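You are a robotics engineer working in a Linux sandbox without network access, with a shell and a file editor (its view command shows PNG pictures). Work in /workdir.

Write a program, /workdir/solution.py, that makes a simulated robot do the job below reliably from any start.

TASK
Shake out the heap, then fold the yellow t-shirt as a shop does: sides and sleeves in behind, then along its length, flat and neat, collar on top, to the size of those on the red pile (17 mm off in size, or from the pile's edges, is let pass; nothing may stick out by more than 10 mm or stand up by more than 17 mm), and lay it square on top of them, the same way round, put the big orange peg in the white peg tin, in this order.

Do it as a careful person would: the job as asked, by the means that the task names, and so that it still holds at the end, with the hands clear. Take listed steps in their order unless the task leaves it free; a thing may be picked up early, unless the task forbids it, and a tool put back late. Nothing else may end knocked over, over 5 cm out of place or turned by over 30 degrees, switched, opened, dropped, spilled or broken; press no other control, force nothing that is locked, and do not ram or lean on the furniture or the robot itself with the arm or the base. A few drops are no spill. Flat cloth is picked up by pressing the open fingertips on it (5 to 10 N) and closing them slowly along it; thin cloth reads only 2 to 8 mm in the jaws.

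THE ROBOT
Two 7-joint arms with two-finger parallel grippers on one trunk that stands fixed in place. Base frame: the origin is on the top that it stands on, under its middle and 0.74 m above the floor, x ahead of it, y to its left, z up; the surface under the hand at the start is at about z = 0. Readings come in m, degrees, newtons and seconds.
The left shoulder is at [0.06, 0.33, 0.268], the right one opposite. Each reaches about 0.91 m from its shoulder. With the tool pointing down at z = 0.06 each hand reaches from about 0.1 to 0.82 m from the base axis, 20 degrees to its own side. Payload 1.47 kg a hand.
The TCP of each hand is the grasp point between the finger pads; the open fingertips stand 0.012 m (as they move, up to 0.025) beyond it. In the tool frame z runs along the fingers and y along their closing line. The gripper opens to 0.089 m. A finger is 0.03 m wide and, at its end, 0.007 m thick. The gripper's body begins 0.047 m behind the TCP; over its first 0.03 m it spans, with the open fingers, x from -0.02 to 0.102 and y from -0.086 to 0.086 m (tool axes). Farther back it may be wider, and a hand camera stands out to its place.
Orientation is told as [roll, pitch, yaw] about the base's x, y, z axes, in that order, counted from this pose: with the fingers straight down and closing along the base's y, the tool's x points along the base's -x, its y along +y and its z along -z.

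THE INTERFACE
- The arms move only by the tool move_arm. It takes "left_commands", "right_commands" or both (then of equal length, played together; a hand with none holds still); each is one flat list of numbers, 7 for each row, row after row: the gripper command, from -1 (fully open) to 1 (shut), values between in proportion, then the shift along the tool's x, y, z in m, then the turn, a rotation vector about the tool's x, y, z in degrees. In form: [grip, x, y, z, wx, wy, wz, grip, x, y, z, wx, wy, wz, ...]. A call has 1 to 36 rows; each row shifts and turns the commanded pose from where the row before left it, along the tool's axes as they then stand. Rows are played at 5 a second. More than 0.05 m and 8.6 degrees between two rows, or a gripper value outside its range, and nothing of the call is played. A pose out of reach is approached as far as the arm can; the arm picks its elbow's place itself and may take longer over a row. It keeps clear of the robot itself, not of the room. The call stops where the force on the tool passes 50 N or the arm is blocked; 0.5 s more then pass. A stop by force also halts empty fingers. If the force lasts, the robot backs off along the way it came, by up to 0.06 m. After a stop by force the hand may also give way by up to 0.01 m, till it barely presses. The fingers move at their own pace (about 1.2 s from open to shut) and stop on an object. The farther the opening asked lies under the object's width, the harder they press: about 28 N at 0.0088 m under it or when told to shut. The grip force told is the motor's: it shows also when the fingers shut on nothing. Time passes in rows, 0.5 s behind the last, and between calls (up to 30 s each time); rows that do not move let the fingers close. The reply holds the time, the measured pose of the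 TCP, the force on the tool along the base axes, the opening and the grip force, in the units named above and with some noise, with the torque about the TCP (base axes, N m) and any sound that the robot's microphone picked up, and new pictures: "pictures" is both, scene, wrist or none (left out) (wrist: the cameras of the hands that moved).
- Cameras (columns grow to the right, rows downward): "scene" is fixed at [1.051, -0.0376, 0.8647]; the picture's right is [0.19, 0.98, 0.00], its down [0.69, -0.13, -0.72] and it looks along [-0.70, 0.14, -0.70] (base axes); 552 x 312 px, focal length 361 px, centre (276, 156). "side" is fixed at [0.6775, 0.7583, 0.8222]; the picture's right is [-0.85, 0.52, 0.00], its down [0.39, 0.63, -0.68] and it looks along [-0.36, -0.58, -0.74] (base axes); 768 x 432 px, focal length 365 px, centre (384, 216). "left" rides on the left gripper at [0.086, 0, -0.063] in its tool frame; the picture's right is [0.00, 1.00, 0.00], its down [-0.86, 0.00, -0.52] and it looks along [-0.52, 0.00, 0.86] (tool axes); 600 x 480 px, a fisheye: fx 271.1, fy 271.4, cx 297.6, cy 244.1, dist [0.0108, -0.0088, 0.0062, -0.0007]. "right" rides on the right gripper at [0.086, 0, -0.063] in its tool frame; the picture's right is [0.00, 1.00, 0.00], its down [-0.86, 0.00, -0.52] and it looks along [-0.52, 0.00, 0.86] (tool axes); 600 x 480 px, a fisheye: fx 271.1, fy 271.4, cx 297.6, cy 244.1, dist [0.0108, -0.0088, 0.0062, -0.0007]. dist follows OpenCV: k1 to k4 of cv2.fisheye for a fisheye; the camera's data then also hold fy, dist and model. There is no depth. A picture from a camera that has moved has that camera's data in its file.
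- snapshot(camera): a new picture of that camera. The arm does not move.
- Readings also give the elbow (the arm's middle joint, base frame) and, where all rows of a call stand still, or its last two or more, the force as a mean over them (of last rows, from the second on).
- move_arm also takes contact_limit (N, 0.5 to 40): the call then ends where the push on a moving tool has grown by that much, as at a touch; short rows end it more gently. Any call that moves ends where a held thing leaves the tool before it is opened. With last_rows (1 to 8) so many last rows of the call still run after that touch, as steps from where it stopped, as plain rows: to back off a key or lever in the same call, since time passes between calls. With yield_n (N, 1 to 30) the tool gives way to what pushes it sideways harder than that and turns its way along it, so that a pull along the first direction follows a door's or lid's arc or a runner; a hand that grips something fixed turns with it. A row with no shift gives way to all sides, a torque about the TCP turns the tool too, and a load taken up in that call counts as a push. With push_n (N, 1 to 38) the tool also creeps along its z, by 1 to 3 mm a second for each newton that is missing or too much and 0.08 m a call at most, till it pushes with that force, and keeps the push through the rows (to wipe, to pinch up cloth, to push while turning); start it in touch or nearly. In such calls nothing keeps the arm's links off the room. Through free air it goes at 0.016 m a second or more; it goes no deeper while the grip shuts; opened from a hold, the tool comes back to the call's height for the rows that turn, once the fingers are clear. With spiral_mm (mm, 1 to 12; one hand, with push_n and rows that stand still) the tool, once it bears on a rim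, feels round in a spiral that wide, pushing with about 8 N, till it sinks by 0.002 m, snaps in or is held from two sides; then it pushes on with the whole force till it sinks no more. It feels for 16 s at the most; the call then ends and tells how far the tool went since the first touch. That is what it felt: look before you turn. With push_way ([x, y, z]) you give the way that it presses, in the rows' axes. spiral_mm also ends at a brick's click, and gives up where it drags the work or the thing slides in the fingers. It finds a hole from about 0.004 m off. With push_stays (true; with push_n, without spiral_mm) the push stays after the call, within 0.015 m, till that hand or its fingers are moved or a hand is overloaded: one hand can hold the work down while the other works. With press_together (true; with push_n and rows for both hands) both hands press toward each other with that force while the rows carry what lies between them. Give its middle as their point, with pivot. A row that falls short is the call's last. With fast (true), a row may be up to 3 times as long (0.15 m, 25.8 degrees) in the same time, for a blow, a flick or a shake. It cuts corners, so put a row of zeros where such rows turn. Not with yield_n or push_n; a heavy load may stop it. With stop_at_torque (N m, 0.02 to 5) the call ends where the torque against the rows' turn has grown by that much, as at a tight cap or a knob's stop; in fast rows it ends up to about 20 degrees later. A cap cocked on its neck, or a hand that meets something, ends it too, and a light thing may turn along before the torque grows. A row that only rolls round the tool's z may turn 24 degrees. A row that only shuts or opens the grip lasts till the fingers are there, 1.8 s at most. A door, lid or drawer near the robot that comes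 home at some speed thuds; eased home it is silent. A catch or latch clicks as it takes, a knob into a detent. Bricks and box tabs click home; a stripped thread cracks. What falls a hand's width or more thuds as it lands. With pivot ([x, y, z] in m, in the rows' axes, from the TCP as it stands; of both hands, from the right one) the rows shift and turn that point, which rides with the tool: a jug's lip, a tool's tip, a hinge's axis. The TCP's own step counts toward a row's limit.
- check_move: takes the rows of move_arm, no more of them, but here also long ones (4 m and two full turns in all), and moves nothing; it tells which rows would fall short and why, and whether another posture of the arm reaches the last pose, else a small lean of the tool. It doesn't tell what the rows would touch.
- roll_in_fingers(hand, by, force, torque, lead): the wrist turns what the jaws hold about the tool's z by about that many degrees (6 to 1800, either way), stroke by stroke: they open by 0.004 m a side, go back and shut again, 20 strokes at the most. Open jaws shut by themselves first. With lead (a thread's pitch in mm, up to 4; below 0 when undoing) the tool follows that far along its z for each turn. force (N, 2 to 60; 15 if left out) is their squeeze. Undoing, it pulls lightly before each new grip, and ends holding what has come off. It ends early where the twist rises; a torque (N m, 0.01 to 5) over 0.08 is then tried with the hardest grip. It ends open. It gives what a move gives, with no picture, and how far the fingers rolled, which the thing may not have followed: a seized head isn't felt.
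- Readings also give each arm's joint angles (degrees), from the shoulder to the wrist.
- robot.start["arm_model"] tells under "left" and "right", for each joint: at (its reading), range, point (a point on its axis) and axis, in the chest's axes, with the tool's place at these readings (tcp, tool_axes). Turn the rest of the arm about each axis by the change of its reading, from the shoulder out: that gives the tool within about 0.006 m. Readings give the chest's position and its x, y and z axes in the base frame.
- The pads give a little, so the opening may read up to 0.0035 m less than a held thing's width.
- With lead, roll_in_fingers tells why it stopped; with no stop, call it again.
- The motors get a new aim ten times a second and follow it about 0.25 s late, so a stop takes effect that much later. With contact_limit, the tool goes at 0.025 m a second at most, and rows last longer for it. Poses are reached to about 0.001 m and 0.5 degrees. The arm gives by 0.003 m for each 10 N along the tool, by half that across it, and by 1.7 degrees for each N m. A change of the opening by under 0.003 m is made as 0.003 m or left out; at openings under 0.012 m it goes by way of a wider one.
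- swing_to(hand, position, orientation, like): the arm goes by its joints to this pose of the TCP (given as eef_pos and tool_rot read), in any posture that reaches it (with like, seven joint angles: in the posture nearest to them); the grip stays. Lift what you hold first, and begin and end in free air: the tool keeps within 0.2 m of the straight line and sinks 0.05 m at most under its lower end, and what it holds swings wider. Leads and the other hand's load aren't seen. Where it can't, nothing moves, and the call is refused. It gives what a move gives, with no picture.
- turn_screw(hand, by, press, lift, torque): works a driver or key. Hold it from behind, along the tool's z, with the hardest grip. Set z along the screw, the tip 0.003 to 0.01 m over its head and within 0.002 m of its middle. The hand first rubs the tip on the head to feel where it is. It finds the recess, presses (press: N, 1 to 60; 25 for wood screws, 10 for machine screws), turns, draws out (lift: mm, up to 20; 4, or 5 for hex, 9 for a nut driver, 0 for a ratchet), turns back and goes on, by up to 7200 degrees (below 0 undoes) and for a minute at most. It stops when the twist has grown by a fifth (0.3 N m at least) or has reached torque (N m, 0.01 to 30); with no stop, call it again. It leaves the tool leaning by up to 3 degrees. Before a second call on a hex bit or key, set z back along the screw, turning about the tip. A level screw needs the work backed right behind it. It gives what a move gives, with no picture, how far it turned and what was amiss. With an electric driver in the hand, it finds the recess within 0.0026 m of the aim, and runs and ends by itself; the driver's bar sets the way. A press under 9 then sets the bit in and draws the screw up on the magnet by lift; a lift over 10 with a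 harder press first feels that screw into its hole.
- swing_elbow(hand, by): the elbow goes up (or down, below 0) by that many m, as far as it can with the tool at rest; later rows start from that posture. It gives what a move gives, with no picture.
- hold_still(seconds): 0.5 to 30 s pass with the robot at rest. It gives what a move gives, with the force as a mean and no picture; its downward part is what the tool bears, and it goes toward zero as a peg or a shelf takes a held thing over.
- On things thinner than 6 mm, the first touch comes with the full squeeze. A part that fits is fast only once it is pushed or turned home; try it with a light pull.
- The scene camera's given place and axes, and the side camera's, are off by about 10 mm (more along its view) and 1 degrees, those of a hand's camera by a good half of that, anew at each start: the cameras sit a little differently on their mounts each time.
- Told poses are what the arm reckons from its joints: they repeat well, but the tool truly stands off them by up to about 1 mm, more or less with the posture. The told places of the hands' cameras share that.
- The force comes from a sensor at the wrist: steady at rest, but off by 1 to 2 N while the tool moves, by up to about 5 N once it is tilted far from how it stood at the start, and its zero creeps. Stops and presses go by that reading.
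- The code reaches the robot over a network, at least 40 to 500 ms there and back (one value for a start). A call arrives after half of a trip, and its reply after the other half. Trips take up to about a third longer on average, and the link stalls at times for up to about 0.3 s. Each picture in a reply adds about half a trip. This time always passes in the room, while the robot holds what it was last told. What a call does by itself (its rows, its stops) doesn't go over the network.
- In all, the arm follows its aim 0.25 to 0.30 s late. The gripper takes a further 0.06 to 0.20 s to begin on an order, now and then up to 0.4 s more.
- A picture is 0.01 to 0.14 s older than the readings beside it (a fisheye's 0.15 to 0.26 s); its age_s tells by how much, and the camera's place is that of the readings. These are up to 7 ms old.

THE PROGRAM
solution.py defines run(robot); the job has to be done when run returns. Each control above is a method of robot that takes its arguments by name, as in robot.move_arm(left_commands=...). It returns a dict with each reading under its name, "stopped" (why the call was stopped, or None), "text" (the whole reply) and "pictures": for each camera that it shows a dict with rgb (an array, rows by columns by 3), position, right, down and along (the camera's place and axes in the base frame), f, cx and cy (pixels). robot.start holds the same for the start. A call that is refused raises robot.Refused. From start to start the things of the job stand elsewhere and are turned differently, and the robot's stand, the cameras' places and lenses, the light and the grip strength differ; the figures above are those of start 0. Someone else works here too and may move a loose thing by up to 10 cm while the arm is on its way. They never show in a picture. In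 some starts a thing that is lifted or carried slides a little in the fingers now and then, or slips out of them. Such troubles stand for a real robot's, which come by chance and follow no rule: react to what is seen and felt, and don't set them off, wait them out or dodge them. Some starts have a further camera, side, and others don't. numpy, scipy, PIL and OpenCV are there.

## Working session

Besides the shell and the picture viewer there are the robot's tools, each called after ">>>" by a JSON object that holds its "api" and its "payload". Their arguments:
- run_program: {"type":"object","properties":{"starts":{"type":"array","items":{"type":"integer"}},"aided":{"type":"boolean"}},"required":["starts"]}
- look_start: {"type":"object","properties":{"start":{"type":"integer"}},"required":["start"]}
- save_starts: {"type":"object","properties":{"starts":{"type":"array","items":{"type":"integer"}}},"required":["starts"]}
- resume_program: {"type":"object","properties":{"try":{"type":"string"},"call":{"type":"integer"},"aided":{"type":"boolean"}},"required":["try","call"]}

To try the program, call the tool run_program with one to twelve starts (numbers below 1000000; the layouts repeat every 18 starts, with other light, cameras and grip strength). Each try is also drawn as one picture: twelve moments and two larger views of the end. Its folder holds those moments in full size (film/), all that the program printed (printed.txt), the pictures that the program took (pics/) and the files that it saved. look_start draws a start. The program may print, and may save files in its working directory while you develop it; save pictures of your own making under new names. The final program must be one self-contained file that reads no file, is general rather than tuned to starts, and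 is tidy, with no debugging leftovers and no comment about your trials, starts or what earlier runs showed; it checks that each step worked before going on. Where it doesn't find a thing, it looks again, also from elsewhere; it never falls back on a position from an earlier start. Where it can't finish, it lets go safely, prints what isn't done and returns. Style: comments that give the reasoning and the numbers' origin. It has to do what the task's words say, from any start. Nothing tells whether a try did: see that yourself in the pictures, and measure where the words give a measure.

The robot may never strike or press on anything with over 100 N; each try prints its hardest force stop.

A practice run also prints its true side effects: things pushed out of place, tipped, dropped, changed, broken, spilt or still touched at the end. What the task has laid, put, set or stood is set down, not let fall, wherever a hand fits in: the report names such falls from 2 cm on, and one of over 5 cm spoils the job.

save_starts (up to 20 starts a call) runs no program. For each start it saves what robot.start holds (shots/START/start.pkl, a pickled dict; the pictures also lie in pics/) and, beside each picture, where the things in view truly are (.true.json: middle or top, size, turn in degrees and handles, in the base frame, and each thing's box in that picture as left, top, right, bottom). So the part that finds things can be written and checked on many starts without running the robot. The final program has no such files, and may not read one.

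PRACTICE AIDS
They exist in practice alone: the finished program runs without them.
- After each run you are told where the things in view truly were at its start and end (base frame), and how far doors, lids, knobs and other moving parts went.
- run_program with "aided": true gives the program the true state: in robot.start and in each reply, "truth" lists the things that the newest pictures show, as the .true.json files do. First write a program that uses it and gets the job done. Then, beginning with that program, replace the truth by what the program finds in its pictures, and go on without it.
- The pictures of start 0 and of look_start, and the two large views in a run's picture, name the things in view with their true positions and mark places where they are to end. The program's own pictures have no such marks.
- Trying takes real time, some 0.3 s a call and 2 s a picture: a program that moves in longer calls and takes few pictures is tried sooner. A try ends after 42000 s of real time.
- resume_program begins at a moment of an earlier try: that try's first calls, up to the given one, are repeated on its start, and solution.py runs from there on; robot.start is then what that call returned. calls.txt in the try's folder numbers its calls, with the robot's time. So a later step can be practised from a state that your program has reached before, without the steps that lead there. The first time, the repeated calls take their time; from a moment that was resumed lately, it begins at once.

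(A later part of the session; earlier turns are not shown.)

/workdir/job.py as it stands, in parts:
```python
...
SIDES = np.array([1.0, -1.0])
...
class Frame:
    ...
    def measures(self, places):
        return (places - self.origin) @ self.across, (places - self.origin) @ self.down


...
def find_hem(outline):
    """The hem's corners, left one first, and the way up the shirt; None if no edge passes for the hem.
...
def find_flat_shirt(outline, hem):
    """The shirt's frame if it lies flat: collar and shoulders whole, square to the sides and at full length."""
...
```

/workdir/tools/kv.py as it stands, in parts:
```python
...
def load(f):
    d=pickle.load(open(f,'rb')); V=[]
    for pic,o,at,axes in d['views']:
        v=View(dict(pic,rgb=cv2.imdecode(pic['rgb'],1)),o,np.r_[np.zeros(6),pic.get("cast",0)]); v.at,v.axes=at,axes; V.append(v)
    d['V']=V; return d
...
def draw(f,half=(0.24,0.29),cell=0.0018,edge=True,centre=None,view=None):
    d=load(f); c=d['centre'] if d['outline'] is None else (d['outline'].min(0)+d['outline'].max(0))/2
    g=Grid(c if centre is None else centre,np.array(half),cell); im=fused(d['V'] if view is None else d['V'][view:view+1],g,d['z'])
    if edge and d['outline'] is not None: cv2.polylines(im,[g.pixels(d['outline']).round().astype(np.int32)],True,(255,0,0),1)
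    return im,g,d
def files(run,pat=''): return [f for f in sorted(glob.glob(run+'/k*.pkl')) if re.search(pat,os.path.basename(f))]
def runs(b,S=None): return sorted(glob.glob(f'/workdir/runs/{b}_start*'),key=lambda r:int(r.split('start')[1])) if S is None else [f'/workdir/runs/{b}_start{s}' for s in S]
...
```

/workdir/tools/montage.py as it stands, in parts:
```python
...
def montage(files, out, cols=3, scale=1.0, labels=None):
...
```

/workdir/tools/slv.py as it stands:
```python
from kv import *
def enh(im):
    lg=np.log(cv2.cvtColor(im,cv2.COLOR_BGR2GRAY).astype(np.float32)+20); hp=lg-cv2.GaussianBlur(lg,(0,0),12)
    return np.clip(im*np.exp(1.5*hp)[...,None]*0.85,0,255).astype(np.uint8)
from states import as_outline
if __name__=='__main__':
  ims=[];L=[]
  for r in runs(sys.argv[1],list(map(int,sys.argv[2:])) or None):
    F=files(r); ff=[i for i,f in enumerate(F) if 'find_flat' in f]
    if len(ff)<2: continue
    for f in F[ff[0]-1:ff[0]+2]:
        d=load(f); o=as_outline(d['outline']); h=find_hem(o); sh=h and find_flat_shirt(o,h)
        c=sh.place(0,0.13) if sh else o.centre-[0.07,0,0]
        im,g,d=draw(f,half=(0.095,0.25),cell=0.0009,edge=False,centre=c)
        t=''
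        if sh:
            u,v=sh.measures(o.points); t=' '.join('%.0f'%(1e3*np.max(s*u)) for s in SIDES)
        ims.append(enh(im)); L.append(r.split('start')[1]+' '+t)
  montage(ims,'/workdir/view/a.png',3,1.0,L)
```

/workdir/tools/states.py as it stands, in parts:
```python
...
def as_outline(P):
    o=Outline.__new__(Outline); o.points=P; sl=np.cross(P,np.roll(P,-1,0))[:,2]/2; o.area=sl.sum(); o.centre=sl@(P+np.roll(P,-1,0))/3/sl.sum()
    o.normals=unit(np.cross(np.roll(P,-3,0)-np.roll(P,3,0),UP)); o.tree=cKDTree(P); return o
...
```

>>> {"api": "run_program", "payload": {"starts": [200,201,112,203,206,207,208,119,210,211,212,215], "aided": true}}

```text
start 200: the program ran to its end; ended at 353 s after 134 calls; force stops 0; side effects: none; picture: runs/026_start200/film.png
truly, at the start (base frame, m): yellow t-shirt middle [0.523, 0.472, 0.032], its own corners (two of the hem, then the upper outer ends) [[0.444, 0.482, 0.001], [0.517, 0.477, 0.001], [0.553, 0.366, 0.001], [0.483, 0.558, 0.001]], the middle of its top edge [0.601, 0.435, 0.005], 21% lying open; big orange peg middle [0.212, -0.23, 0.008], turned 10.0 degrees; white peg tin top [0.324, -0.349, 0.004], turned 161.0 degrees; orange hand towel middle [0.74, 0.152, 0.573], its own corners [[0.736, 0.301, 0.428], [0.722, 0.008, 0.423], [0.743, 0.004, 0.432], [0.748, 0.301, 0.427]], 5% lying open; folded red t-shirt middle [0.206, 0.546, 0.031], turned -82.0 degrees
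truly, at the end (base frame, m): yellow t-shirt middle [0.376, 0.053, 0.005], its own corners (two of the hem, then the upper outer ends) [[0.585, 0.21, 0.02], [0.588, -0.101, 0.002], [0.269, -0.186, 0.003], [0.276, 0.284, 0.001]], the middle of its top edge [0.2, 0.06, 0.002], 92% lying open; big orange peg middle [0.324, -0.345, 0.012], turned -88.0 degrees; white peg tin top [0.324, -0.349, 0.004], turned 161.0 degrees; white peg tin middle [0.324, -0.349, 0.03], turned -109.0 degrees; teal swim shorts middle [0.495, -0.371, 0.031], its own corners (two of the hem, then the upper outer ends) [[0.452, -0.339, 0.001], [0.481, -0.451, 0.001], [0.528, -0.413, 0.004], [0.549, -0.378, 0.001]], the middle of its top edge [0.605, -0.394, 0.02], 24% lying open; orange hand towel middle [0.74, 0.152, 0.573], its own corners [[0.734, 0.302, 0.427], [0.725, 0.006, 0.424], [0.743, 0.003, 0.432], [0.747, 0.301, 0.427]], 5% lying open
tips 0.205 0.237 t 146
SETBACK fold_and_stack the shirt no longer lies flat
peg True
tips 0.197 0.239 t 335
SETBACK fold_and_stack the shirt no longer lies flat
real 7032 calls 134

start 201: the program ran to its end; ended at 484 s after 195 calls; force stops 0; side effects: none; picture: runs/026_start201/film.png
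truly, at the start (base frame, m): yellow t-shirt middle [0.621, 0.594, 0.032], its own corners (two of the hem, then the upper outer ends) [[0.541, 0.592, 0.001], [0.614, 0.598, 0.001], [0.667, 0.494, 0.001], [0.568, 0.673, 0.001]], the middle of its top edge [0.704, 0.568, 0.005], 21% lying open; big orange peg middle [0.297, -0.214, 0.008], turned 7.0 degrees; white peg tin top [0.399, -0.333, 0.004], turned -173.0 degrees; folded red t-shirt middle [0.335, 0.575, 0.031], turned -90.0 degrees; folded red t-shirt middle [0.329, 0.58, 0.01], turned -93.0 degrees
truly, at the end (base frame, m): yellow t-shirt middle [0.326, 0.583, 0.055], its own corners (two of the hem, then the upper outer ends) [[0.403, 0.614, 0.068], [0.427, 0.549, 0.046], [0.373, 0.628, 0.065], [0.317, 0.649, 0.05]], the middle of its top edge [0.433, 0.595, 0.044], 27% lying open; big orange peg middle [0.398, -0.33, 0.012], turned -91.0 degrees; white peg tin top [0.398, -0.333, 0.004], turned -173.0 degrees; folded red t-shirt middle [0.337, 0.58, 0.031], turned -86.0 degrees; folded red t-shirt middle [0.333, 0.582, 0.01], turned -88.0 degrees; white peg tin middle [0.398, -0.333, 0.03], turned -83.0 degrees; teal swim shorts middle [0.595, -0.321, 0.031], its own corners (two of the hem, then the upper outer ends) [[0.552, -0.289, 0.001], [0.581, -0.401, 0.001], [0.628, -0.363, 0.004], [0.649, -0.329, 0.001]], the middle of its top edge [0.705, -0.344, 0.02], 24% lying open
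tips 0.200 0.243 t 135
SETBACK fold_and_stack the shirt no longer lies flat
peg True
tips 0.213 0.238 t 307
tips 0.220 0.251 t 320
folded 0.177 x 0.226 out 0.002 t 372
laid first -1 0.183 x 0.229 out 0.005 ext 0.190 over [ 4.  1. -1.  4.] top 0.079 
real 9228 calls 195

start 112: the program ran to its end; ended at 556 s after 227 calls; force stops 0; side effects: none; picture: runs/026_start112/film.png
truly, at the start (base frame, m): yellow t-shirt middle [0.595, 0.464, 0.032], its own corners (two of the hem, then the upper outer ends) [[0.517, 0.479, 0.001], [0.59, 0.469, 0.001], [0.619, 0.356, 0.001], [0.561, 0.552, 0.001]], the middle of its top edge [0.671, 0.422, 0.005], 20% lying open; big orange peg middle [0.309, -0.285, 0.008], turned -2.0 degrees; white peg tin top [0.42, -0.354, 0.004], turned -151.0 degrees; folded red t-shirt middle [0.304, 0.53, 0.031], turned -102.0 degrees; folded red t-shirt middle [0.299, 0.537, 0.01], turned -105.0 degrees
truly, at the end (base frame, m): yellow t-shirt middle [0.295, 0.53, 0.054], its own corners (two of the hem, then the upper outer ends) [[0.389, 0.552, 0.05], [0.351, 0.492, 0.055], [0.316, 0.458, 0.057], [0.353, 0.499, 0.067]], the middle of its top edge [0.408, 0.514, 0.043], 28% lying open; big orange peg middle [0.42, -0.357, 0.012], turned -89.0 degrees; white peg tin top [0.42, -0.355, 0.004], turned -150.0 degrees; folded red t-shirt middle [0.3, 0.53, 0.031], turned -98.0 degrees; folded red t-shirt middle [0.298, 0.534, 0.01], turned -99.0 degrees; white peg tin middle [0.42, -0.355, 0.03], turned -60.0 degrees; teal swim shorts middle [0.595, -0.371, 0.031], its own corners (two of the hem, then the upper outer ends) [[0.552, -0.339, 0.001], [0.581, -0.451, 0.001], [0.628, -0.413, 0.004], [0.649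, -0.379, 0.001]], the middle of its top edge [0.705, -0.394, 0.02], 24% lying open
truly, parts that move: brown carton back bottom flap turns from 90 (shut) to 0 (open) degrees: 0 at the start, 0 to 0 on the way, 0 at the end
tips 0.195 0.239 t 159
SETBACK fold_and_stack the shirt no longer lies flat
peg True
tips 0.203 0.209 t 338
tips 0.240 0.207 t 353
folded 0.175 x 0.223 out 0.002 t 408
laid first 1 0.188 x 0.229 out 0.008 ext 0.200 over [ 8.  5.  3. -2.] top 0.083 
squared first 1 0.188 x 0.229 out 0.006 ext 0.195 over [ 4.  4.  3. -2.] top 0.083 
real 10433 calls 227

start 203: the program ran to its end; ended at 814 s after 335 calls; force stops 0; side effects: none; picture: runs/026_start203/film.png
truly, at the start (base frame, m): yellow t-shirt middle [0.596, 0.315, 0.032], its own corners (two of the hem, then the upper outer ends) [[0.518, 0.305, 0.001], [0.589, 0.318, 0.001], [0.653, 0.221, 0.001], [0.536, 0.388, 0.001]], the middle of its top edge [0.682, 0.299, 0.005], 21% lying open; big orange peg middle [0.311, -0.439, 0.008], turned 1.0 degrees; white peg tin top [0.341, -0.543, 0.004], turned 21.0 degrees; folded red t-shirt middle [0.32, 0.402, 0.031], turned -95.0 degrees; folded red t-shirt middle [0.314, 0.408, 0.01], turned -98.0 degrees
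truly, at the end (base frame, m): yellow t-shirt middle [0.326, 0.399, 0.055], its own corners (two of the hem, then the upper outer ends) [[0.417, 0.426, 0.049], [0.411, 0.353, 0.051], [0.352, 0.36, 0.057], [0.324, 0.381, 0.068]], the middle of its top edge [0.441, 0.407, 0.043], 29% lying open; big orange peg middle [0.339, -0.545, 0.012], turned -88.0 degrees; white peg tin top [0.341, -0.544, 0.004], turned 21.0 degrees; folded red t-shirt middle [0.333, 0.4, 0.031], turned -93.0 degrees; folded red t-shirt middle [0.329, 0.405, 0.01], turned -93.0 degrees; white peg tin middle [0.341, -0.544, 0.03], turned 111.0 degrees; teal swim shorts middle [0.595, -0.521, 0.031], its own corners (two of the hem, then the upper outer ends) [[0.552, -0.489, 0.001], [0.581, -0.601, 0.001], [0.628, -0.563, 0.004], [0.648, -0.529, 0.001]], the middle of its top edge [0.705, -0.544, 0.02], 24% lying open
tips 0.233 0.202 t 156
tips 0.249 0.235 t 172
folded 0.177 x 0.225 out 0.003 t 224
laid first 1 0.184 x 0.226 out 0.011 ext 0.200 over [ 6.  6. -3.  3.] top 0.076 a part of the shirt sticks out
squared first 1 0.183 x 0.228 out 0.007 ext 0.193 over [ 2.  4. -1.  2.] top 0.076 
peg True
tips 0.227 0.200 t 645
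tips 0.242 0.232 t 657
folded 0.184 x 0.223 out 0.001 t 707
laid first 1 0.192 x 0.230 out 0.007 ext 0.204 over [ 7.  9.  4. -1.] top 0.08 
squared first 1 0.192 x 0.229 out 0.005 ext 0.200 over [ 5.  7.  4. -1.] top 0.08 
real 13486 calls 335

start 206: the simulator could not run this start; take another

start 207: the program ran to its end; ended at 862 s after 343 calls; force stops 0; side effects: none; picture: runs/026_start207/film.png
truly, at the start (base frame, m): yellow t-shirt middle [0.605, 0.409, 0.032], its own corners (two of the hem, then the upper outer ends) [[0.526, 0.404, 0.001], [0.598, 0.413, 0.001], [0.655, 0.311, 0.001], [0.55, 0.486, 0.001]], the middle of its top edge [0.689, 0.387, 0.005], 21% lying open; big orange peg middle [0.301, -0.406, 0.008], turned -10.0 degrees; white peg tin top [0.366, -0.536, 0.004], turned 156.0 degrees; folded red t-shirt middle [0.294, 0.398, 0.031], turned -77.0 degrees; folded red t-shirt middle [0.287, 0.402, 0.01], turned -80.0 degrees
truly, at the end (base frame, m): yellow t-shirt middle [0.286, 0.399, 0.054], its own corners (two of the hem, then the upper outer ends) [[0.352, 0.446, 0.05], [0.364, 0.393, 0.062], [0.35, 0.348, 0.05], [0.335, 0.375, 0.07]], the middle of its top edge [0.392, 0.443, 0.043], 28% lying open; big orange peg middle [0.366, -0.534, 0.012], turned -88.0 degrees; white peg tin top [0.366, -0.537, 0.004], turned 156.0 degrees; folded red t-shirt middle [0.295, 0.405, 0.031], turned -75.0 degrees; folded red t-shirt middle [0.287, 0.402, 0.01], turned -76.0 degrees; white peg tin middle [0.366, -0.537, 0.03], turned -114.0 degrees; teal swim shorts middle [0.595, -0.521, 0.031], its own corners (two of the hem, then the upper outer ends) [[0.552, -0.489, 0.001], [0.581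, -0.601, 0.001], [0.628, -0.563, 0.004], [0.648, -0.529, 0.001]], the middle of its top edge [0.705, -0.544, 0.02], 24% lying open
tips 0.231 0.195 t 144
tips 0.250 0.218 t 160
folded 0.178 x 0.231 out 0.002 t 214
laid first 1 0.195 x 0.235 out 0.008 ext 0.208 over [ 5. 16.  3.  7.] top 0.072 the shirt is not the size of those on the pile
squared first 1 0.195 x 0.236 out 0.007 ext 0.205 over [ 4. 14.  2.  6.] top 0.073 the shirt is not the size of those on the pile
FLAW the shirt is not the size of those on the pile
peg True
tips 0.242 0.241 t 680
tips 0.251 0.232 t 694
folded 0.178 x 0.229 out 0.002 t 751
laid first 1 0.184 x 0.231 out 0.009 ext 0.199 over [ 6.  6. -1.  6.] top 0.079 
squared first 1 0.183 x 0.231 out 0.007 ext 0.194 over [ 4.  3. -1.  6.] top 0.08 
real 14437 calls 343

start 208: the program ran to its end; ended at 411 s after 148 calls; force stops 0; side effects: none; picture: runs/026_start208/film.png
truly, at the start (base frame, m): yellow t-shirt middle [0.442, 0.66, 0.032], its own corners (two of the hem, then the upper outer ends) [[0.364, 0.646, 0.001], [0.435, 0.663, 0.001], [0.503, 0.569, 0.001], [0.378, 0.73, 0.001]], the middle of its top edge [0.528, 0.648, 0.005], 20% lying open; big orange peg middle [0.155, -0.18, 0.008], turned -3.0 degrees; white peg tin top [0.266, -0.276, 0.004], turned 161.0 degrees; orange hand towel middle [0.69, 0.252, 0.573], its own corners [[0.686, 0.401, 0.428], [0.672, 0.108, 0.423], [0.693, 0.104, 0.432], [0.698, 0.401, 0.427]], 5% lying open; teal swim shorts middle [0.445, -0.27, 0.031], its own corners (two of the hem, then the upper outer ends) [[0.402, -0.239, 0.001], [0.431, -0.351, 0.001], [0.478, -0.313, 0.004], [0.499, -0.278, 0.001]], the middle of its top edge [0.555, -0.294, 0.02],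 24% lying open; folded red t-shirt middle [0.168, 0.646, 0.031], turned -90.0 degrees
truly, at the end (base frame, m): yellow t-shirt middle [0.32, 0.103, 0.005], its own corners (two of the hem, then the upper outer ends) [[0.538, 0.269, 0.004], [0.536, -0.031, 0.002], [0.236, -0.117, 0.013], [0.2, 0.32, 0.006]], the middle of its top edge [0.141, 0.102, 0.003], 90% lying open; big orange peg middle [0.27, -0.276, 0.012], turned -88.0 degrees; white peg tin top [0.268, -0.276, 0.004], turned 161.0 degrees; teal swim shorts middle [0.445, -0.27, 0.031], its own corners (two of the hem, then the upper outer ends) [[0.402, -0.239, 0.001], [0.431, -0.351, 0.001], [0.478, -0.313, 0.004], [0.499, -0.278, 0.001]], the middle of its top edge [0.555, -0.294, 0.02], 24% lying open; white peg tin middle [0.268, -0.276, 0.03], turned -109.0 degrees; orange hand towel middle [0.69, 0.252, 0.573], its own corners [[0.681, 0.403, 0.428], [0.675, 0.106, 0.424], [0.693, 0.104, 0.432], [0.697, 0.401, 0.427]], 5% lying open
tips 0.223 0.241 t 149
SETBACK fold_and_stack the shirt no longer lies flat
peg True
tips 0.244 0.222 t 391
SETBACK fold_and_stack the shirt no longer lies flat
real 9012 calls 148

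start 119: the program ran to its end; ended at 593 s after 235 calls; force stops 0; side effects: none; picture: runs/026_start119/film.png
truly, at the start (base frame, m): yellow t-shirt middle [0.585, 0.316, 0.032], its own corners (two of the hem, then the upper outer ends) [[0.507, 0.331, 0.001], [0.579, 0.321, 0.001], [0.61, 0.209, 0.001], [0.55, 0.404, 0.001]], the middle of its top edge [0.661, 0.274, 0.005], 21% lying open; big orange peg middle [0.298, -0.511, 0.008], turned -9.0 degrees; white peg tin top [0.368, -0.626, 0.004], turned 142.0 degrees; folded red t-shirt middle [0.345, 0.264, 0.031], turned -94.0 degrees; folded red t-shirt middle [0.339, 0.27, 0.01], turned -96.0 degrees; white peg tin middle [0.368, -0.626, 0.03], turned -128.0 degrees
truly, at the end (base frame, m): yellow t-shirt middle [0.335, 0.272, 0.052], its own corners (two of the hem, then the upper outer ends) [[0.41, 0.279, 0.049], [0.411, 0.237, 0.05], [0.394, 0.258, 0.048], [0.398, 0.248, 0.055]], the middle of its top edge [0.455, 0.279, 0.043], 32% lying open; big orange peg middle [0.372, -0.622, 0.012], turned -87.0 degrees; white peg tin top [0.37, -0.626, 0.004], turned 142.0 degrees; folded red t-shirt middle [0.346, 0.27, 0.031], turned -93.0 degrees; folded red t-shirt middle [0.34, 0.27, 0.01], turned -93.0 degrees; white peg tin middle [0.37, -0.626, 0.03], turned -128.0 degrees; teal swim shorts middle [0.595, -0.62, 0.031], its own corners (two of the hem, then the upper outer ends) [[0.552, -0.589, 0.001], [0.582, -0.701, 0.001], [0.628, -0.662, 0.004], [0.649, -0.628, 0.001]], the middle of its top edge [0.705, -0.644, 0.02], 24% lying open
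tips 0.248 0.199 t 154
SETBACK fold_and_stack the shirt no longer lies flat
peg True
tips 0.233 0.206 t 426
tips 0.246 0.234 t 440
folded 0.189 x 0.236 out 0.004 t 487
laid first 1 0.205 x 0.239 out 0.006 ext 0.214 over [12. 17.  5.  9.] top 0.071 the shirt is not the size of those on the pile
squared first 1 0.202 x 0.240 out 0.004 ext 0.208 over [ 9. 14.  6.  8.] top 0.071 the shirt is not the size of those on the pile
FLAW the shirt is not the size of those on the pile
real 12138 calls 235

start 210: the program ran to its end; ended at 769 s after 307 calls; force stops 0; side effects: none; picture: runs/026_start210/film.png
truly, at the start (base frame, m): yellow t-shirt middle [0.559, 0.18, 0.032], its own corners (two of the hem, then the upper outer ends) [[0.48, 0.173, 0.001], [0.552, 0.184, 0.001], [0.612, 0.084, 0.001], [0.501, 0.255, 0.001]], the middle of its top edge [0.643, 0.161, 0.005], 21% lying open; big orange peg middle [0.26, -0.538, 0.008], turned -23.0 degrees; white peg tin middle [0.298, -0.67, 0.03], turned -34.0 degrees; folded red t-shirt middle [0.301, 0.196, 0.031], turned -77.0 degrees; folded red t-shirt middle [0.293, 0.2, 0.01], turned -79.0 degrees; orange hand towel middle [0.79, -0.147, 0.573], its own corners [[0.786, 0.002, 0.428], [0.772, -0.292, 0.423], [0.793, -0.296, 0.432], [0.798, 0.001, 0.427]], 5% lying open
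truly, at the end (base frame, m): yellow t-shirt middle [0.304, 0.206, 0.053], its own corners (two of the hem, then the upper outer ends) [[0.384, 0.189, 0.058], [0.373, 0.255, 0.051], [0.359, 0.191, 0.05], [0.363, 0.134, 0.052]], the middle of its top edge [0.41, 0.241, 0.043], 30% lying open; big orange peg middle [0.3, -0.668, 0.012], turned -88.0 degrees; white peg tin top [0.298, -0.671, 0.004], turned -124.0 degrees; folded red t-shirt middle [0.322, 0.213, 0.031], turned -78.0 degrees; folded red t-shirt middle [0.307, 0.212, 0.01], turned -77.0 degrees; white peg tin middle [0.298, -0.671, 0.03], turned -34.0 degrees; teal swim shorts middle [0.545, -0.67, 0.031], its own corners (two of the hem, then the upper outer ends) [[0.502, -0.639, 0.001], [0.532, -0.751, 0.001], [0.578, -0.712, 0.004], [0.599, -0.678, 0.001]], the middle of its top edge [0.655, -0.694, 0.02], 24% lying open
tips 0.239 0.214 t 155
tips 0.246 0.233 t 170
folded 0.179 x 0.232 out 0.002 t 223
laid first 1 0.196 x 0.239 out 0.014 ext 0.218 over [14. 17.  7.  7.] top 0.073 the shirt is not the size of those on the pile
squared first 1 0.195 x 0.240 out 0.006 ext 0.205 over [12.  6.  7.  8.] top 0.074 the shirt is not the size of those on the pile
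FLAW the shirt is not the size of those on the pile
peg True
tips 0.229 0.211 t 541
tips 0.248 0.237 t 554
folded 0.189 x 0.225 out 0.011 t 610
laid first 1 0.195 x 0.231 out 0.011 ext 0.214 over [10. 18. -7. 14.] top 0.078 the shirt is not the size of those on the pile
squared first 1 0.196 x 0.231 out 0.006 ext 0.205 over [ 6. 12. -6. 14.] top 0.078 the shirt is not the size of those on the pile
FLAW the shirt is not the size of those on the pile
real 12660 calls 307

start 211: the program ran to its end; ended at 789 s after 308 calls; force stops 0; side effects: none; picture: runs/026_start211/film.png
truly, at the start (base frame, m): yellow t-shirt middle [0.541, 0.175, 0.032], its own corners (two of the hem, then the upper outer ends) [[0.462, 0.185, 0.001], [0.535, 0.179, 0.001], [0.57, 0.068, 0.001], [0.502, 0.261, 0.001]], the middle of its top edge [0.619, 0.136, 0.005], 21% lying open; big orange peg middle [0.248, -0.556, 0.008], turned 19.0 degrees; white peg tin middle [0.295, -0.683, 0.03], turned 20.0 degrees; folded red t-shirt middle [0.29, 0.216, 0.031], turned -102.0 degrees; folded red t-shirt middle [0.286, 0.223, 0.01], turned -104.0 degrees
truly, at the end (base frame, m): yellow t-shirt middle [0.332, -0.135, 0.014], its own corners (two of the hem, then the upper outer ends) [[0.513, 0.047, 0.013], [0.276, 0.027, 0.019], [0.332, -0.302, 0.009], [0.367, -0.216, 0.005]], the middle of its top edge [0.341, -0.195, 0.026], 39% lying open; big orange peg middle [0.296, -0.68, 0.012], turned -88.0 degrees; white peg tin top [0.295, -0.683, 0.004], turned -70.0 degrees; folded red t-shirt middle [0.285, 0.226, 0.031], turned -98.0 degrees; folded red t-shirt middle [0.285, 0.231, 0.01], turned -98.0 degrees; white peg tin middle [0.295, -0.683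, 0.03], turned 20.0 degrees; sun cream bottle middle [0.39, -0.6, -0.147], turned -90.0 degrees; teal swim shorts middle [0.545, -0.67, 0.031], its own corners (two of the hem, then the upper outer ends) [[0.502, -0.639, 0.001], [0.532, -0.751, 0.001], [0.578, -0.712, 0.004], [0.599, -0.678, 0.001]], the middle of its top edge [0.655, -0.694, 0.02], 24% lying open
tips 0.243 0.228 t 159
tips 0.252 0.233 t 175
folded 0.187 x 0.229 out 0.018 t 231
laid first 1 0.191 x 0.232 out 0.011 ext 0.206 over [11.  7. -1.  4.] top 0.077 the shirt is not the size of those on the pile
squared first 1 0.189 x 0.233 out 0.011 ext 0.203 over [ 8.  7. -1.  4.] top 0.077 a part of the shirt sticks out
FLAW a part of the shirt sticks out
peg True
SETBACK fold_and_stack the shirt would not lie flat
real 13379 calls 308

start 212: the program ran to its end; ended at 832 s after 296 calls; force stops 0; side effects: none; picture: runs/026_start212/film.png
truly, at the start (base frame, m): yellow t-shirt middle [0.526, 0.562, 0.032], its own corners (two of the hem, then the upper outer ends) [[0.447, 0.559, 0.001], [0.519, 0.566, 0.001], [0.574, 0.463, 0.001], [0.472, 0.64, 0.001]], the middle of its top edge [0.61, 0.538, 0.005], 21% lying open; big orange peg middle [0.201, -0.185, 0.008], turned -3.0 degrees; white peg tin top [0.3, -0.32, 0.004], turned -145.0 degrees; orange hand towel middle [0.74, 0.203, 0.573], its own corners [[0.736, 0.352, 0.428], [0.722, 0.058, 0.423], [0.743, 0.054, 0.432], [0.748, 0.351, 0.427]], 5% lying open
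truly, at the end (base frame, m): yellow t-shirt middle [0.348, 0.116, 0.007], its own corners (two of the hem, then the upper outer ends) [[0.531, 0.29, 0.002], [0.538, -0.021, 0.007], [0.269, -0.123, 0.004], [0.288, 0.338, 0.013]], the middle of its top edge [0.361, 0.097, 0.007], 68% lying open; big orange peg middle [0.302, -0.318, 0.012], turned -88.0 degrees; white peg tin top [0.301, -0.32, 0.004], turned -145.0 degrees; white peg tin middle [0.301, -0.32, 0.03], turned -55.0 degrees; folded red t-shirt middle [0.24, 0.601, 0.031], turned -82.0 degrees; folded red t-shirt middle [0.233, 0.606, 0.01], turned -85.0 degrees; teal swim shorts middle [0.495, -0.32, 0.031], its own corners (two of the hem, then the upper outer ends) [[0.452, -0.289, 0.001], [0.482, -0.401, 0.001], [0.528, -0.362, 0.004], [0.549, -0.328, 0.001]], the middle of its top edge [0.605, -0.344, 0.02], 24% lying open; folded blue swim shorts middle [0.473, 0.265, -0.177], turned -89.0 degrees
SETBACK fold_and_stack the shirt would not lie flat
peg True
SETBACK fold_and_stack the shirt would not lie flat
real 16534 calls 296

start 215: the program ran to its end; ended at 521 s after 204 calls; force stops 0; side effects: none; picture: runs/026_start215/film.png
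truly, at the start (base frame, m): yellow t-shirt middle [0.557, 0.663, 0.032], its own corners (two of the hem, then the upper outer ends) [[0.479, 0.651, 0.001], [0.55, 0.666, 0.001], [0.616, 0.57, 0.001], [0.495, 0.734, 0.001]], the middle of its top edge [0.643, 0.649, 0.005], 20% lying open; big orange peg middle [0.257, -0.135, 0.008], turned -9.0 degrees; white peg tin top [0.315, -0.302, 0.004], turned -172.0 degrees; folded red t-shirt middle [0.289, 0.621, 0.031], turned -61.0 degrees; folded red t-shirt middle [0.281, 0.623, 0.01], turned -64.0 degrees; teal swim shorts middle [0.545, -0.271, 0.031], its own corners (two of the hem, then the upper outer ends) [[0.502, -0.239, 0.001], [0.531, -0.351, 0.001], [0.578, -0.313, 0.004], [0.599, -0.278, 0.001]], the middle of its top edge [0.655, -0.294, 0.02], 24% lying open
truly, at the end (base frame, m): yellow t-shirt middle [0.276, 0.619, 0.054], its own corners (two of the hem, then the upper outer ends) [[0.313, 0.706, 0.055], [0.34, 0.632, 0.056], [0.306, 0.655, 0.056], [0.275, 0.666, 0.053]], the middle of its top edge [0.375, 0.676, 0.043], 32% lying open; big orange peg middle [0.315, -0.3, 0.012], turned -87.0 degrees; white peg tin top [0.315, -0.302, 0.004], turned -172.0 degrees; folded red t-shirt middle [0.289, 0.625, 0.031], turned -60.0 degrees; folded red t-shirt middle [0.275, 0.622, 0.01], turned -60.0 degrees; white peg tin middle [0.315, -0.302, 0.03], turned -82.0 degrees; teal swim shorts middle [0.545, -0.271, 0.031], its own corners (two of the hem, then the upper outer ends) [[0.502, -0.239, 0.001], [0.531, -0.351, 0.001], [0.578, -0.313, 0.004], [0.599, -0.278, 0.001]], the middle of its top edge [0.655, -0.294, 0.02], 24% lying open
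tips 0.227 0.245 t 137
SETBACK fold_and_stack the shirt no longer lies flat
peg True
tips 0.199 0.239 t 313
tips 0.218 0.255 t 327
FLAW a side is not folded in cleanly
folded 0.207 x 0.228 out 0.006 t 378
FLAW the shirt is not folded neatly
laid first -1 0.196 x 0.233 out 0.017 ext 0.215 over [15. 17. -0.  7.] top 0.076 the shirt is not the size of those on the pile
squared first -1 0.200 x 0.231 out 0.007 ext 0.208 over [10. 13. -2.  8.] top 0.077 the shirt is not the size of those on the pile
FLAW the shirt is not the size of those on the pile
real 10158 calls 204
```

```bash
cd /workdir/tools; cat > slv2.py <<'E'
from slv import *
ims=[];L=[]
for r in runs(sys.argv[1],list(map(int,sys.argv[2:])) or None):
    F=files(r); ff=[i for i,f in enumerate(F) if 'find_flat' in f and 'find_flat' not in F[i-1]]
    for i in ff:
      for f in (F[i-1],F[i],F[i+1]):
        d=load(f); o=as_outline(d['outline']); h=find_hem(o); sh=h and find_flat_shirt(o,h)
        im,g,d=draw(f,half=(0.24,0.26),cell=0.0017,edge=False)
        t='hem' if h else 'nohem'
        if sh:
            u,v=sh.measures(o.points); t=' '.join('%.0f'%(1e3*np.max(s*u)) for s in SIDES)
        ims.append(enh(im)); L.append(r.split('start')[1]+' '+t)
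montage(ims,'/workdir/view/a.png',6,1.0,L)
E
python3 slv2.py 026 200 201 112 208 119 215
```

```text
(no output)
```

View /workdir/view/a.png

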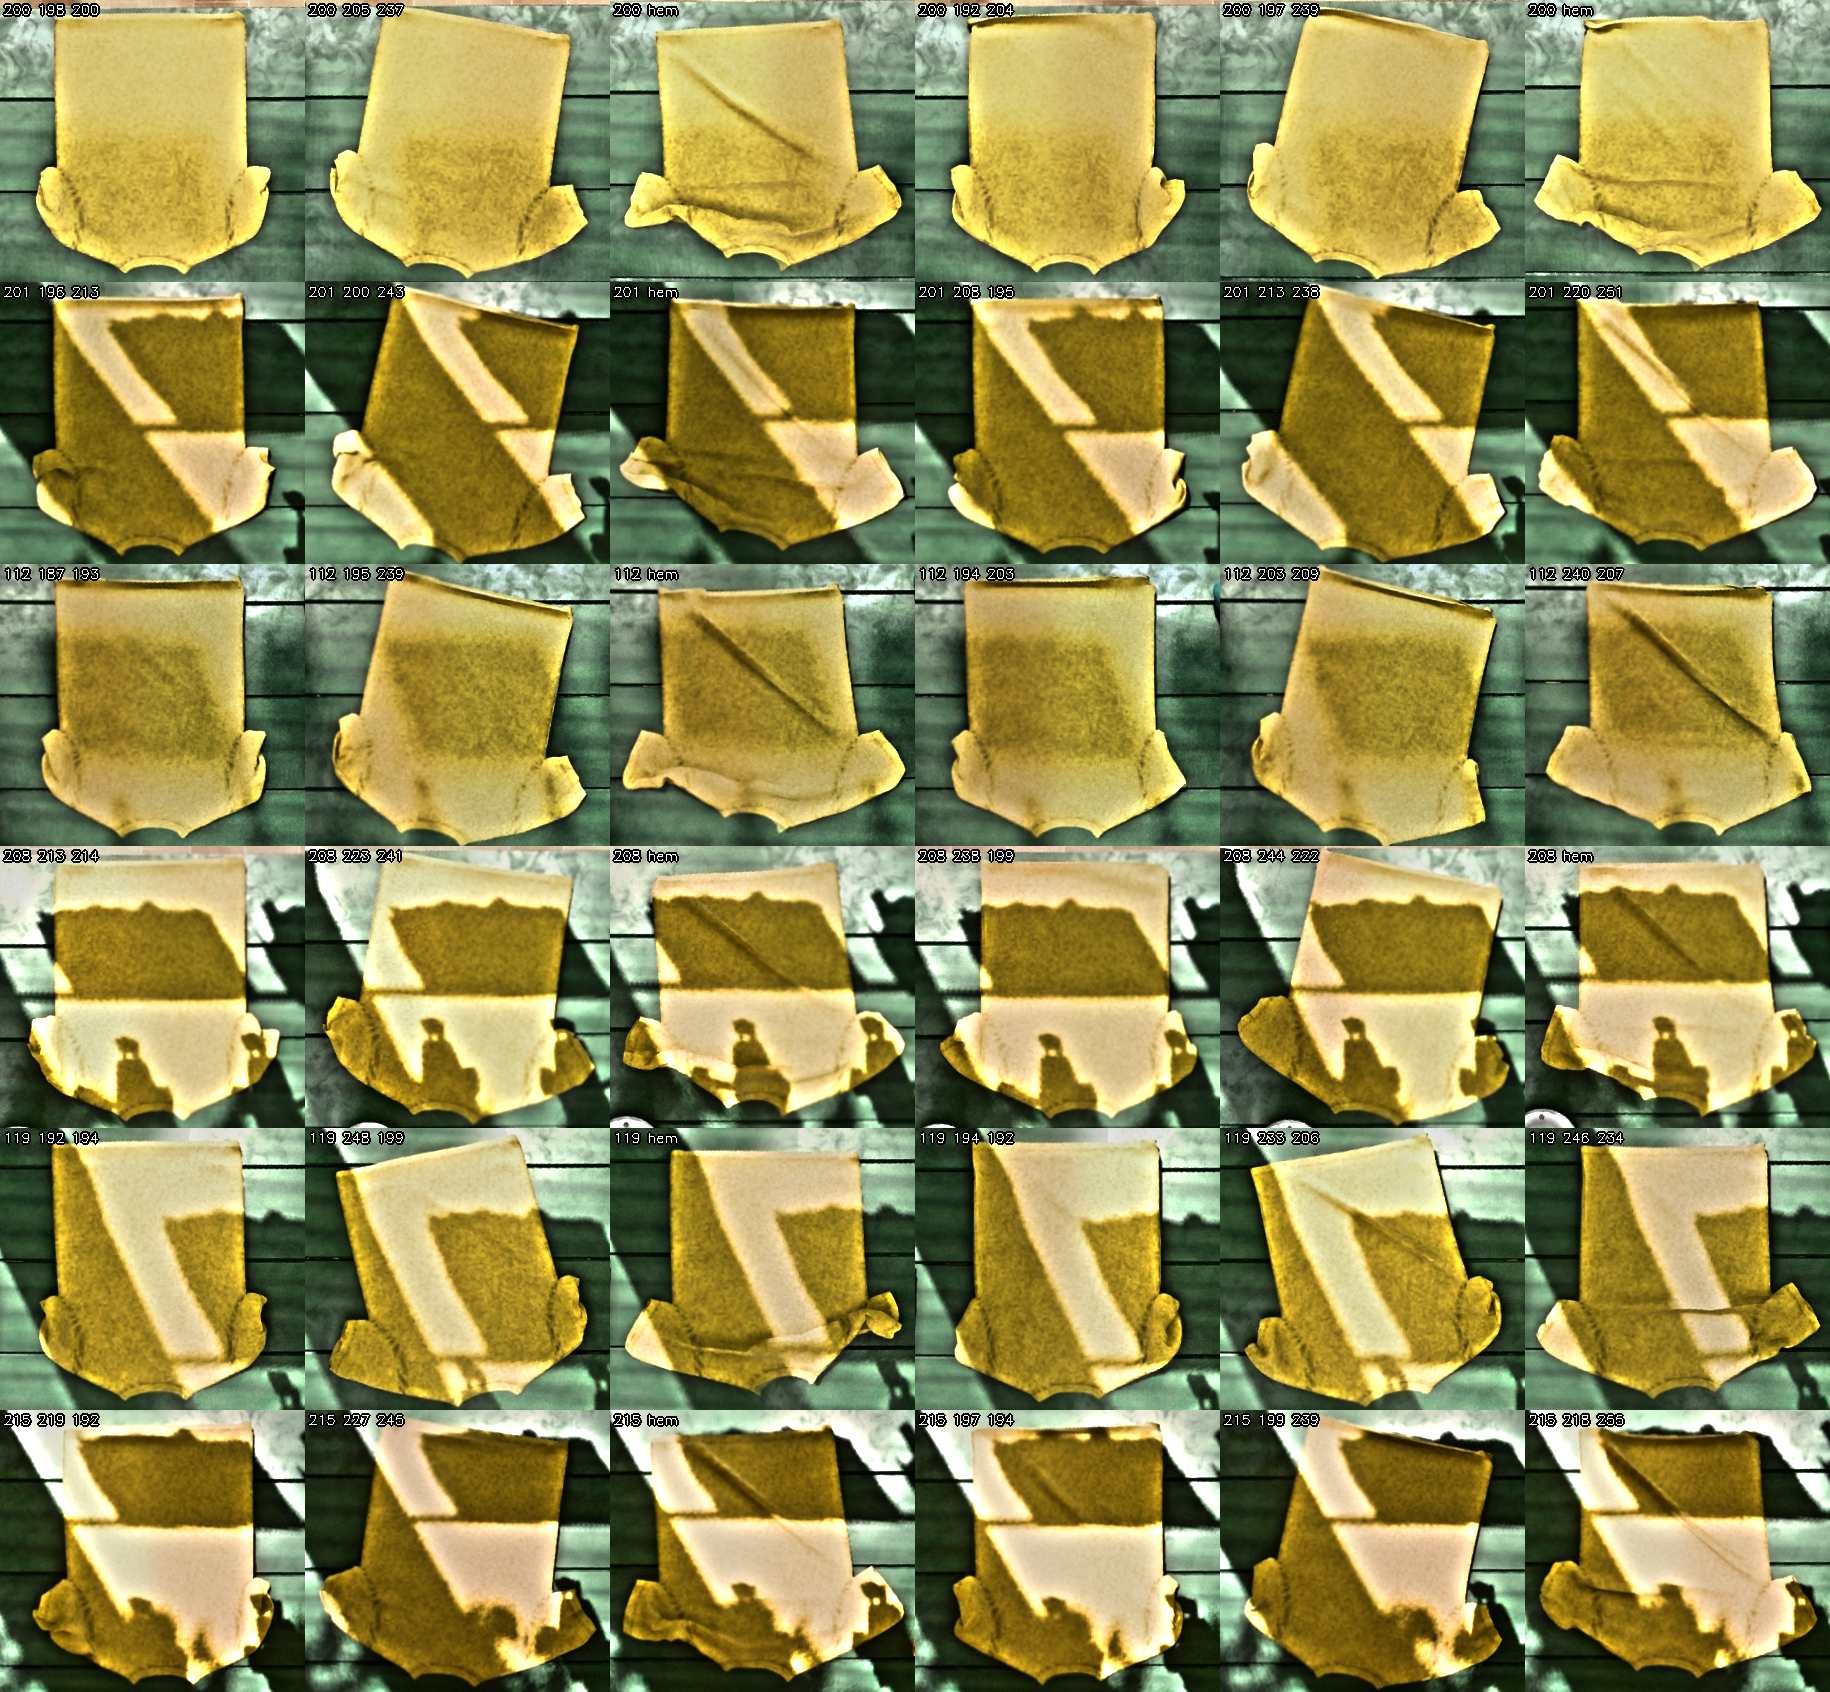

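```bash
cd /workdir/tools; cat > pk.py <<'E'
from slv import *
ims=[];L=[]
for r in runs(sys.argv[1],list(map(int,sys.argv[2:])) or None):
    F=files(r)
    for i,f in enumerate(F):
        if 'st_packet' not in f: continue
        G=[g for g in F[:i] if 'fold_side' in g][-1:]+[F[i-1]]
        for t in ('_carry','square_up'):
            nx=[g for g in F[i:i+12] if t in g]; G+=nx[:1] or [None]
        for k,g in enumerate(G):
            if g is None: ims.append(ims[-1]*0); L.append(''); continue
            if k==0: im=cv2.resize(draw(g,half=(0.225,0.19),cell=0.0018,edge=False)[0],ims[0].shape[1::-1]) if ims else draw(g,half=(0.225,0.1875),cell=0.0018,edge=False)[0]
            else: im=draw(g,half=(0.15,0.125),cell=0.0012,edge=False)[0]
            ims.append(enh(im)); L.append(r.split('start')[1]+' '+os.path.basename(g)[4:-4])
montage(ims,'/workdir/view/a.png',8,1.0,L)
E
python3 pk.py 026
```

```text
(no output)
```

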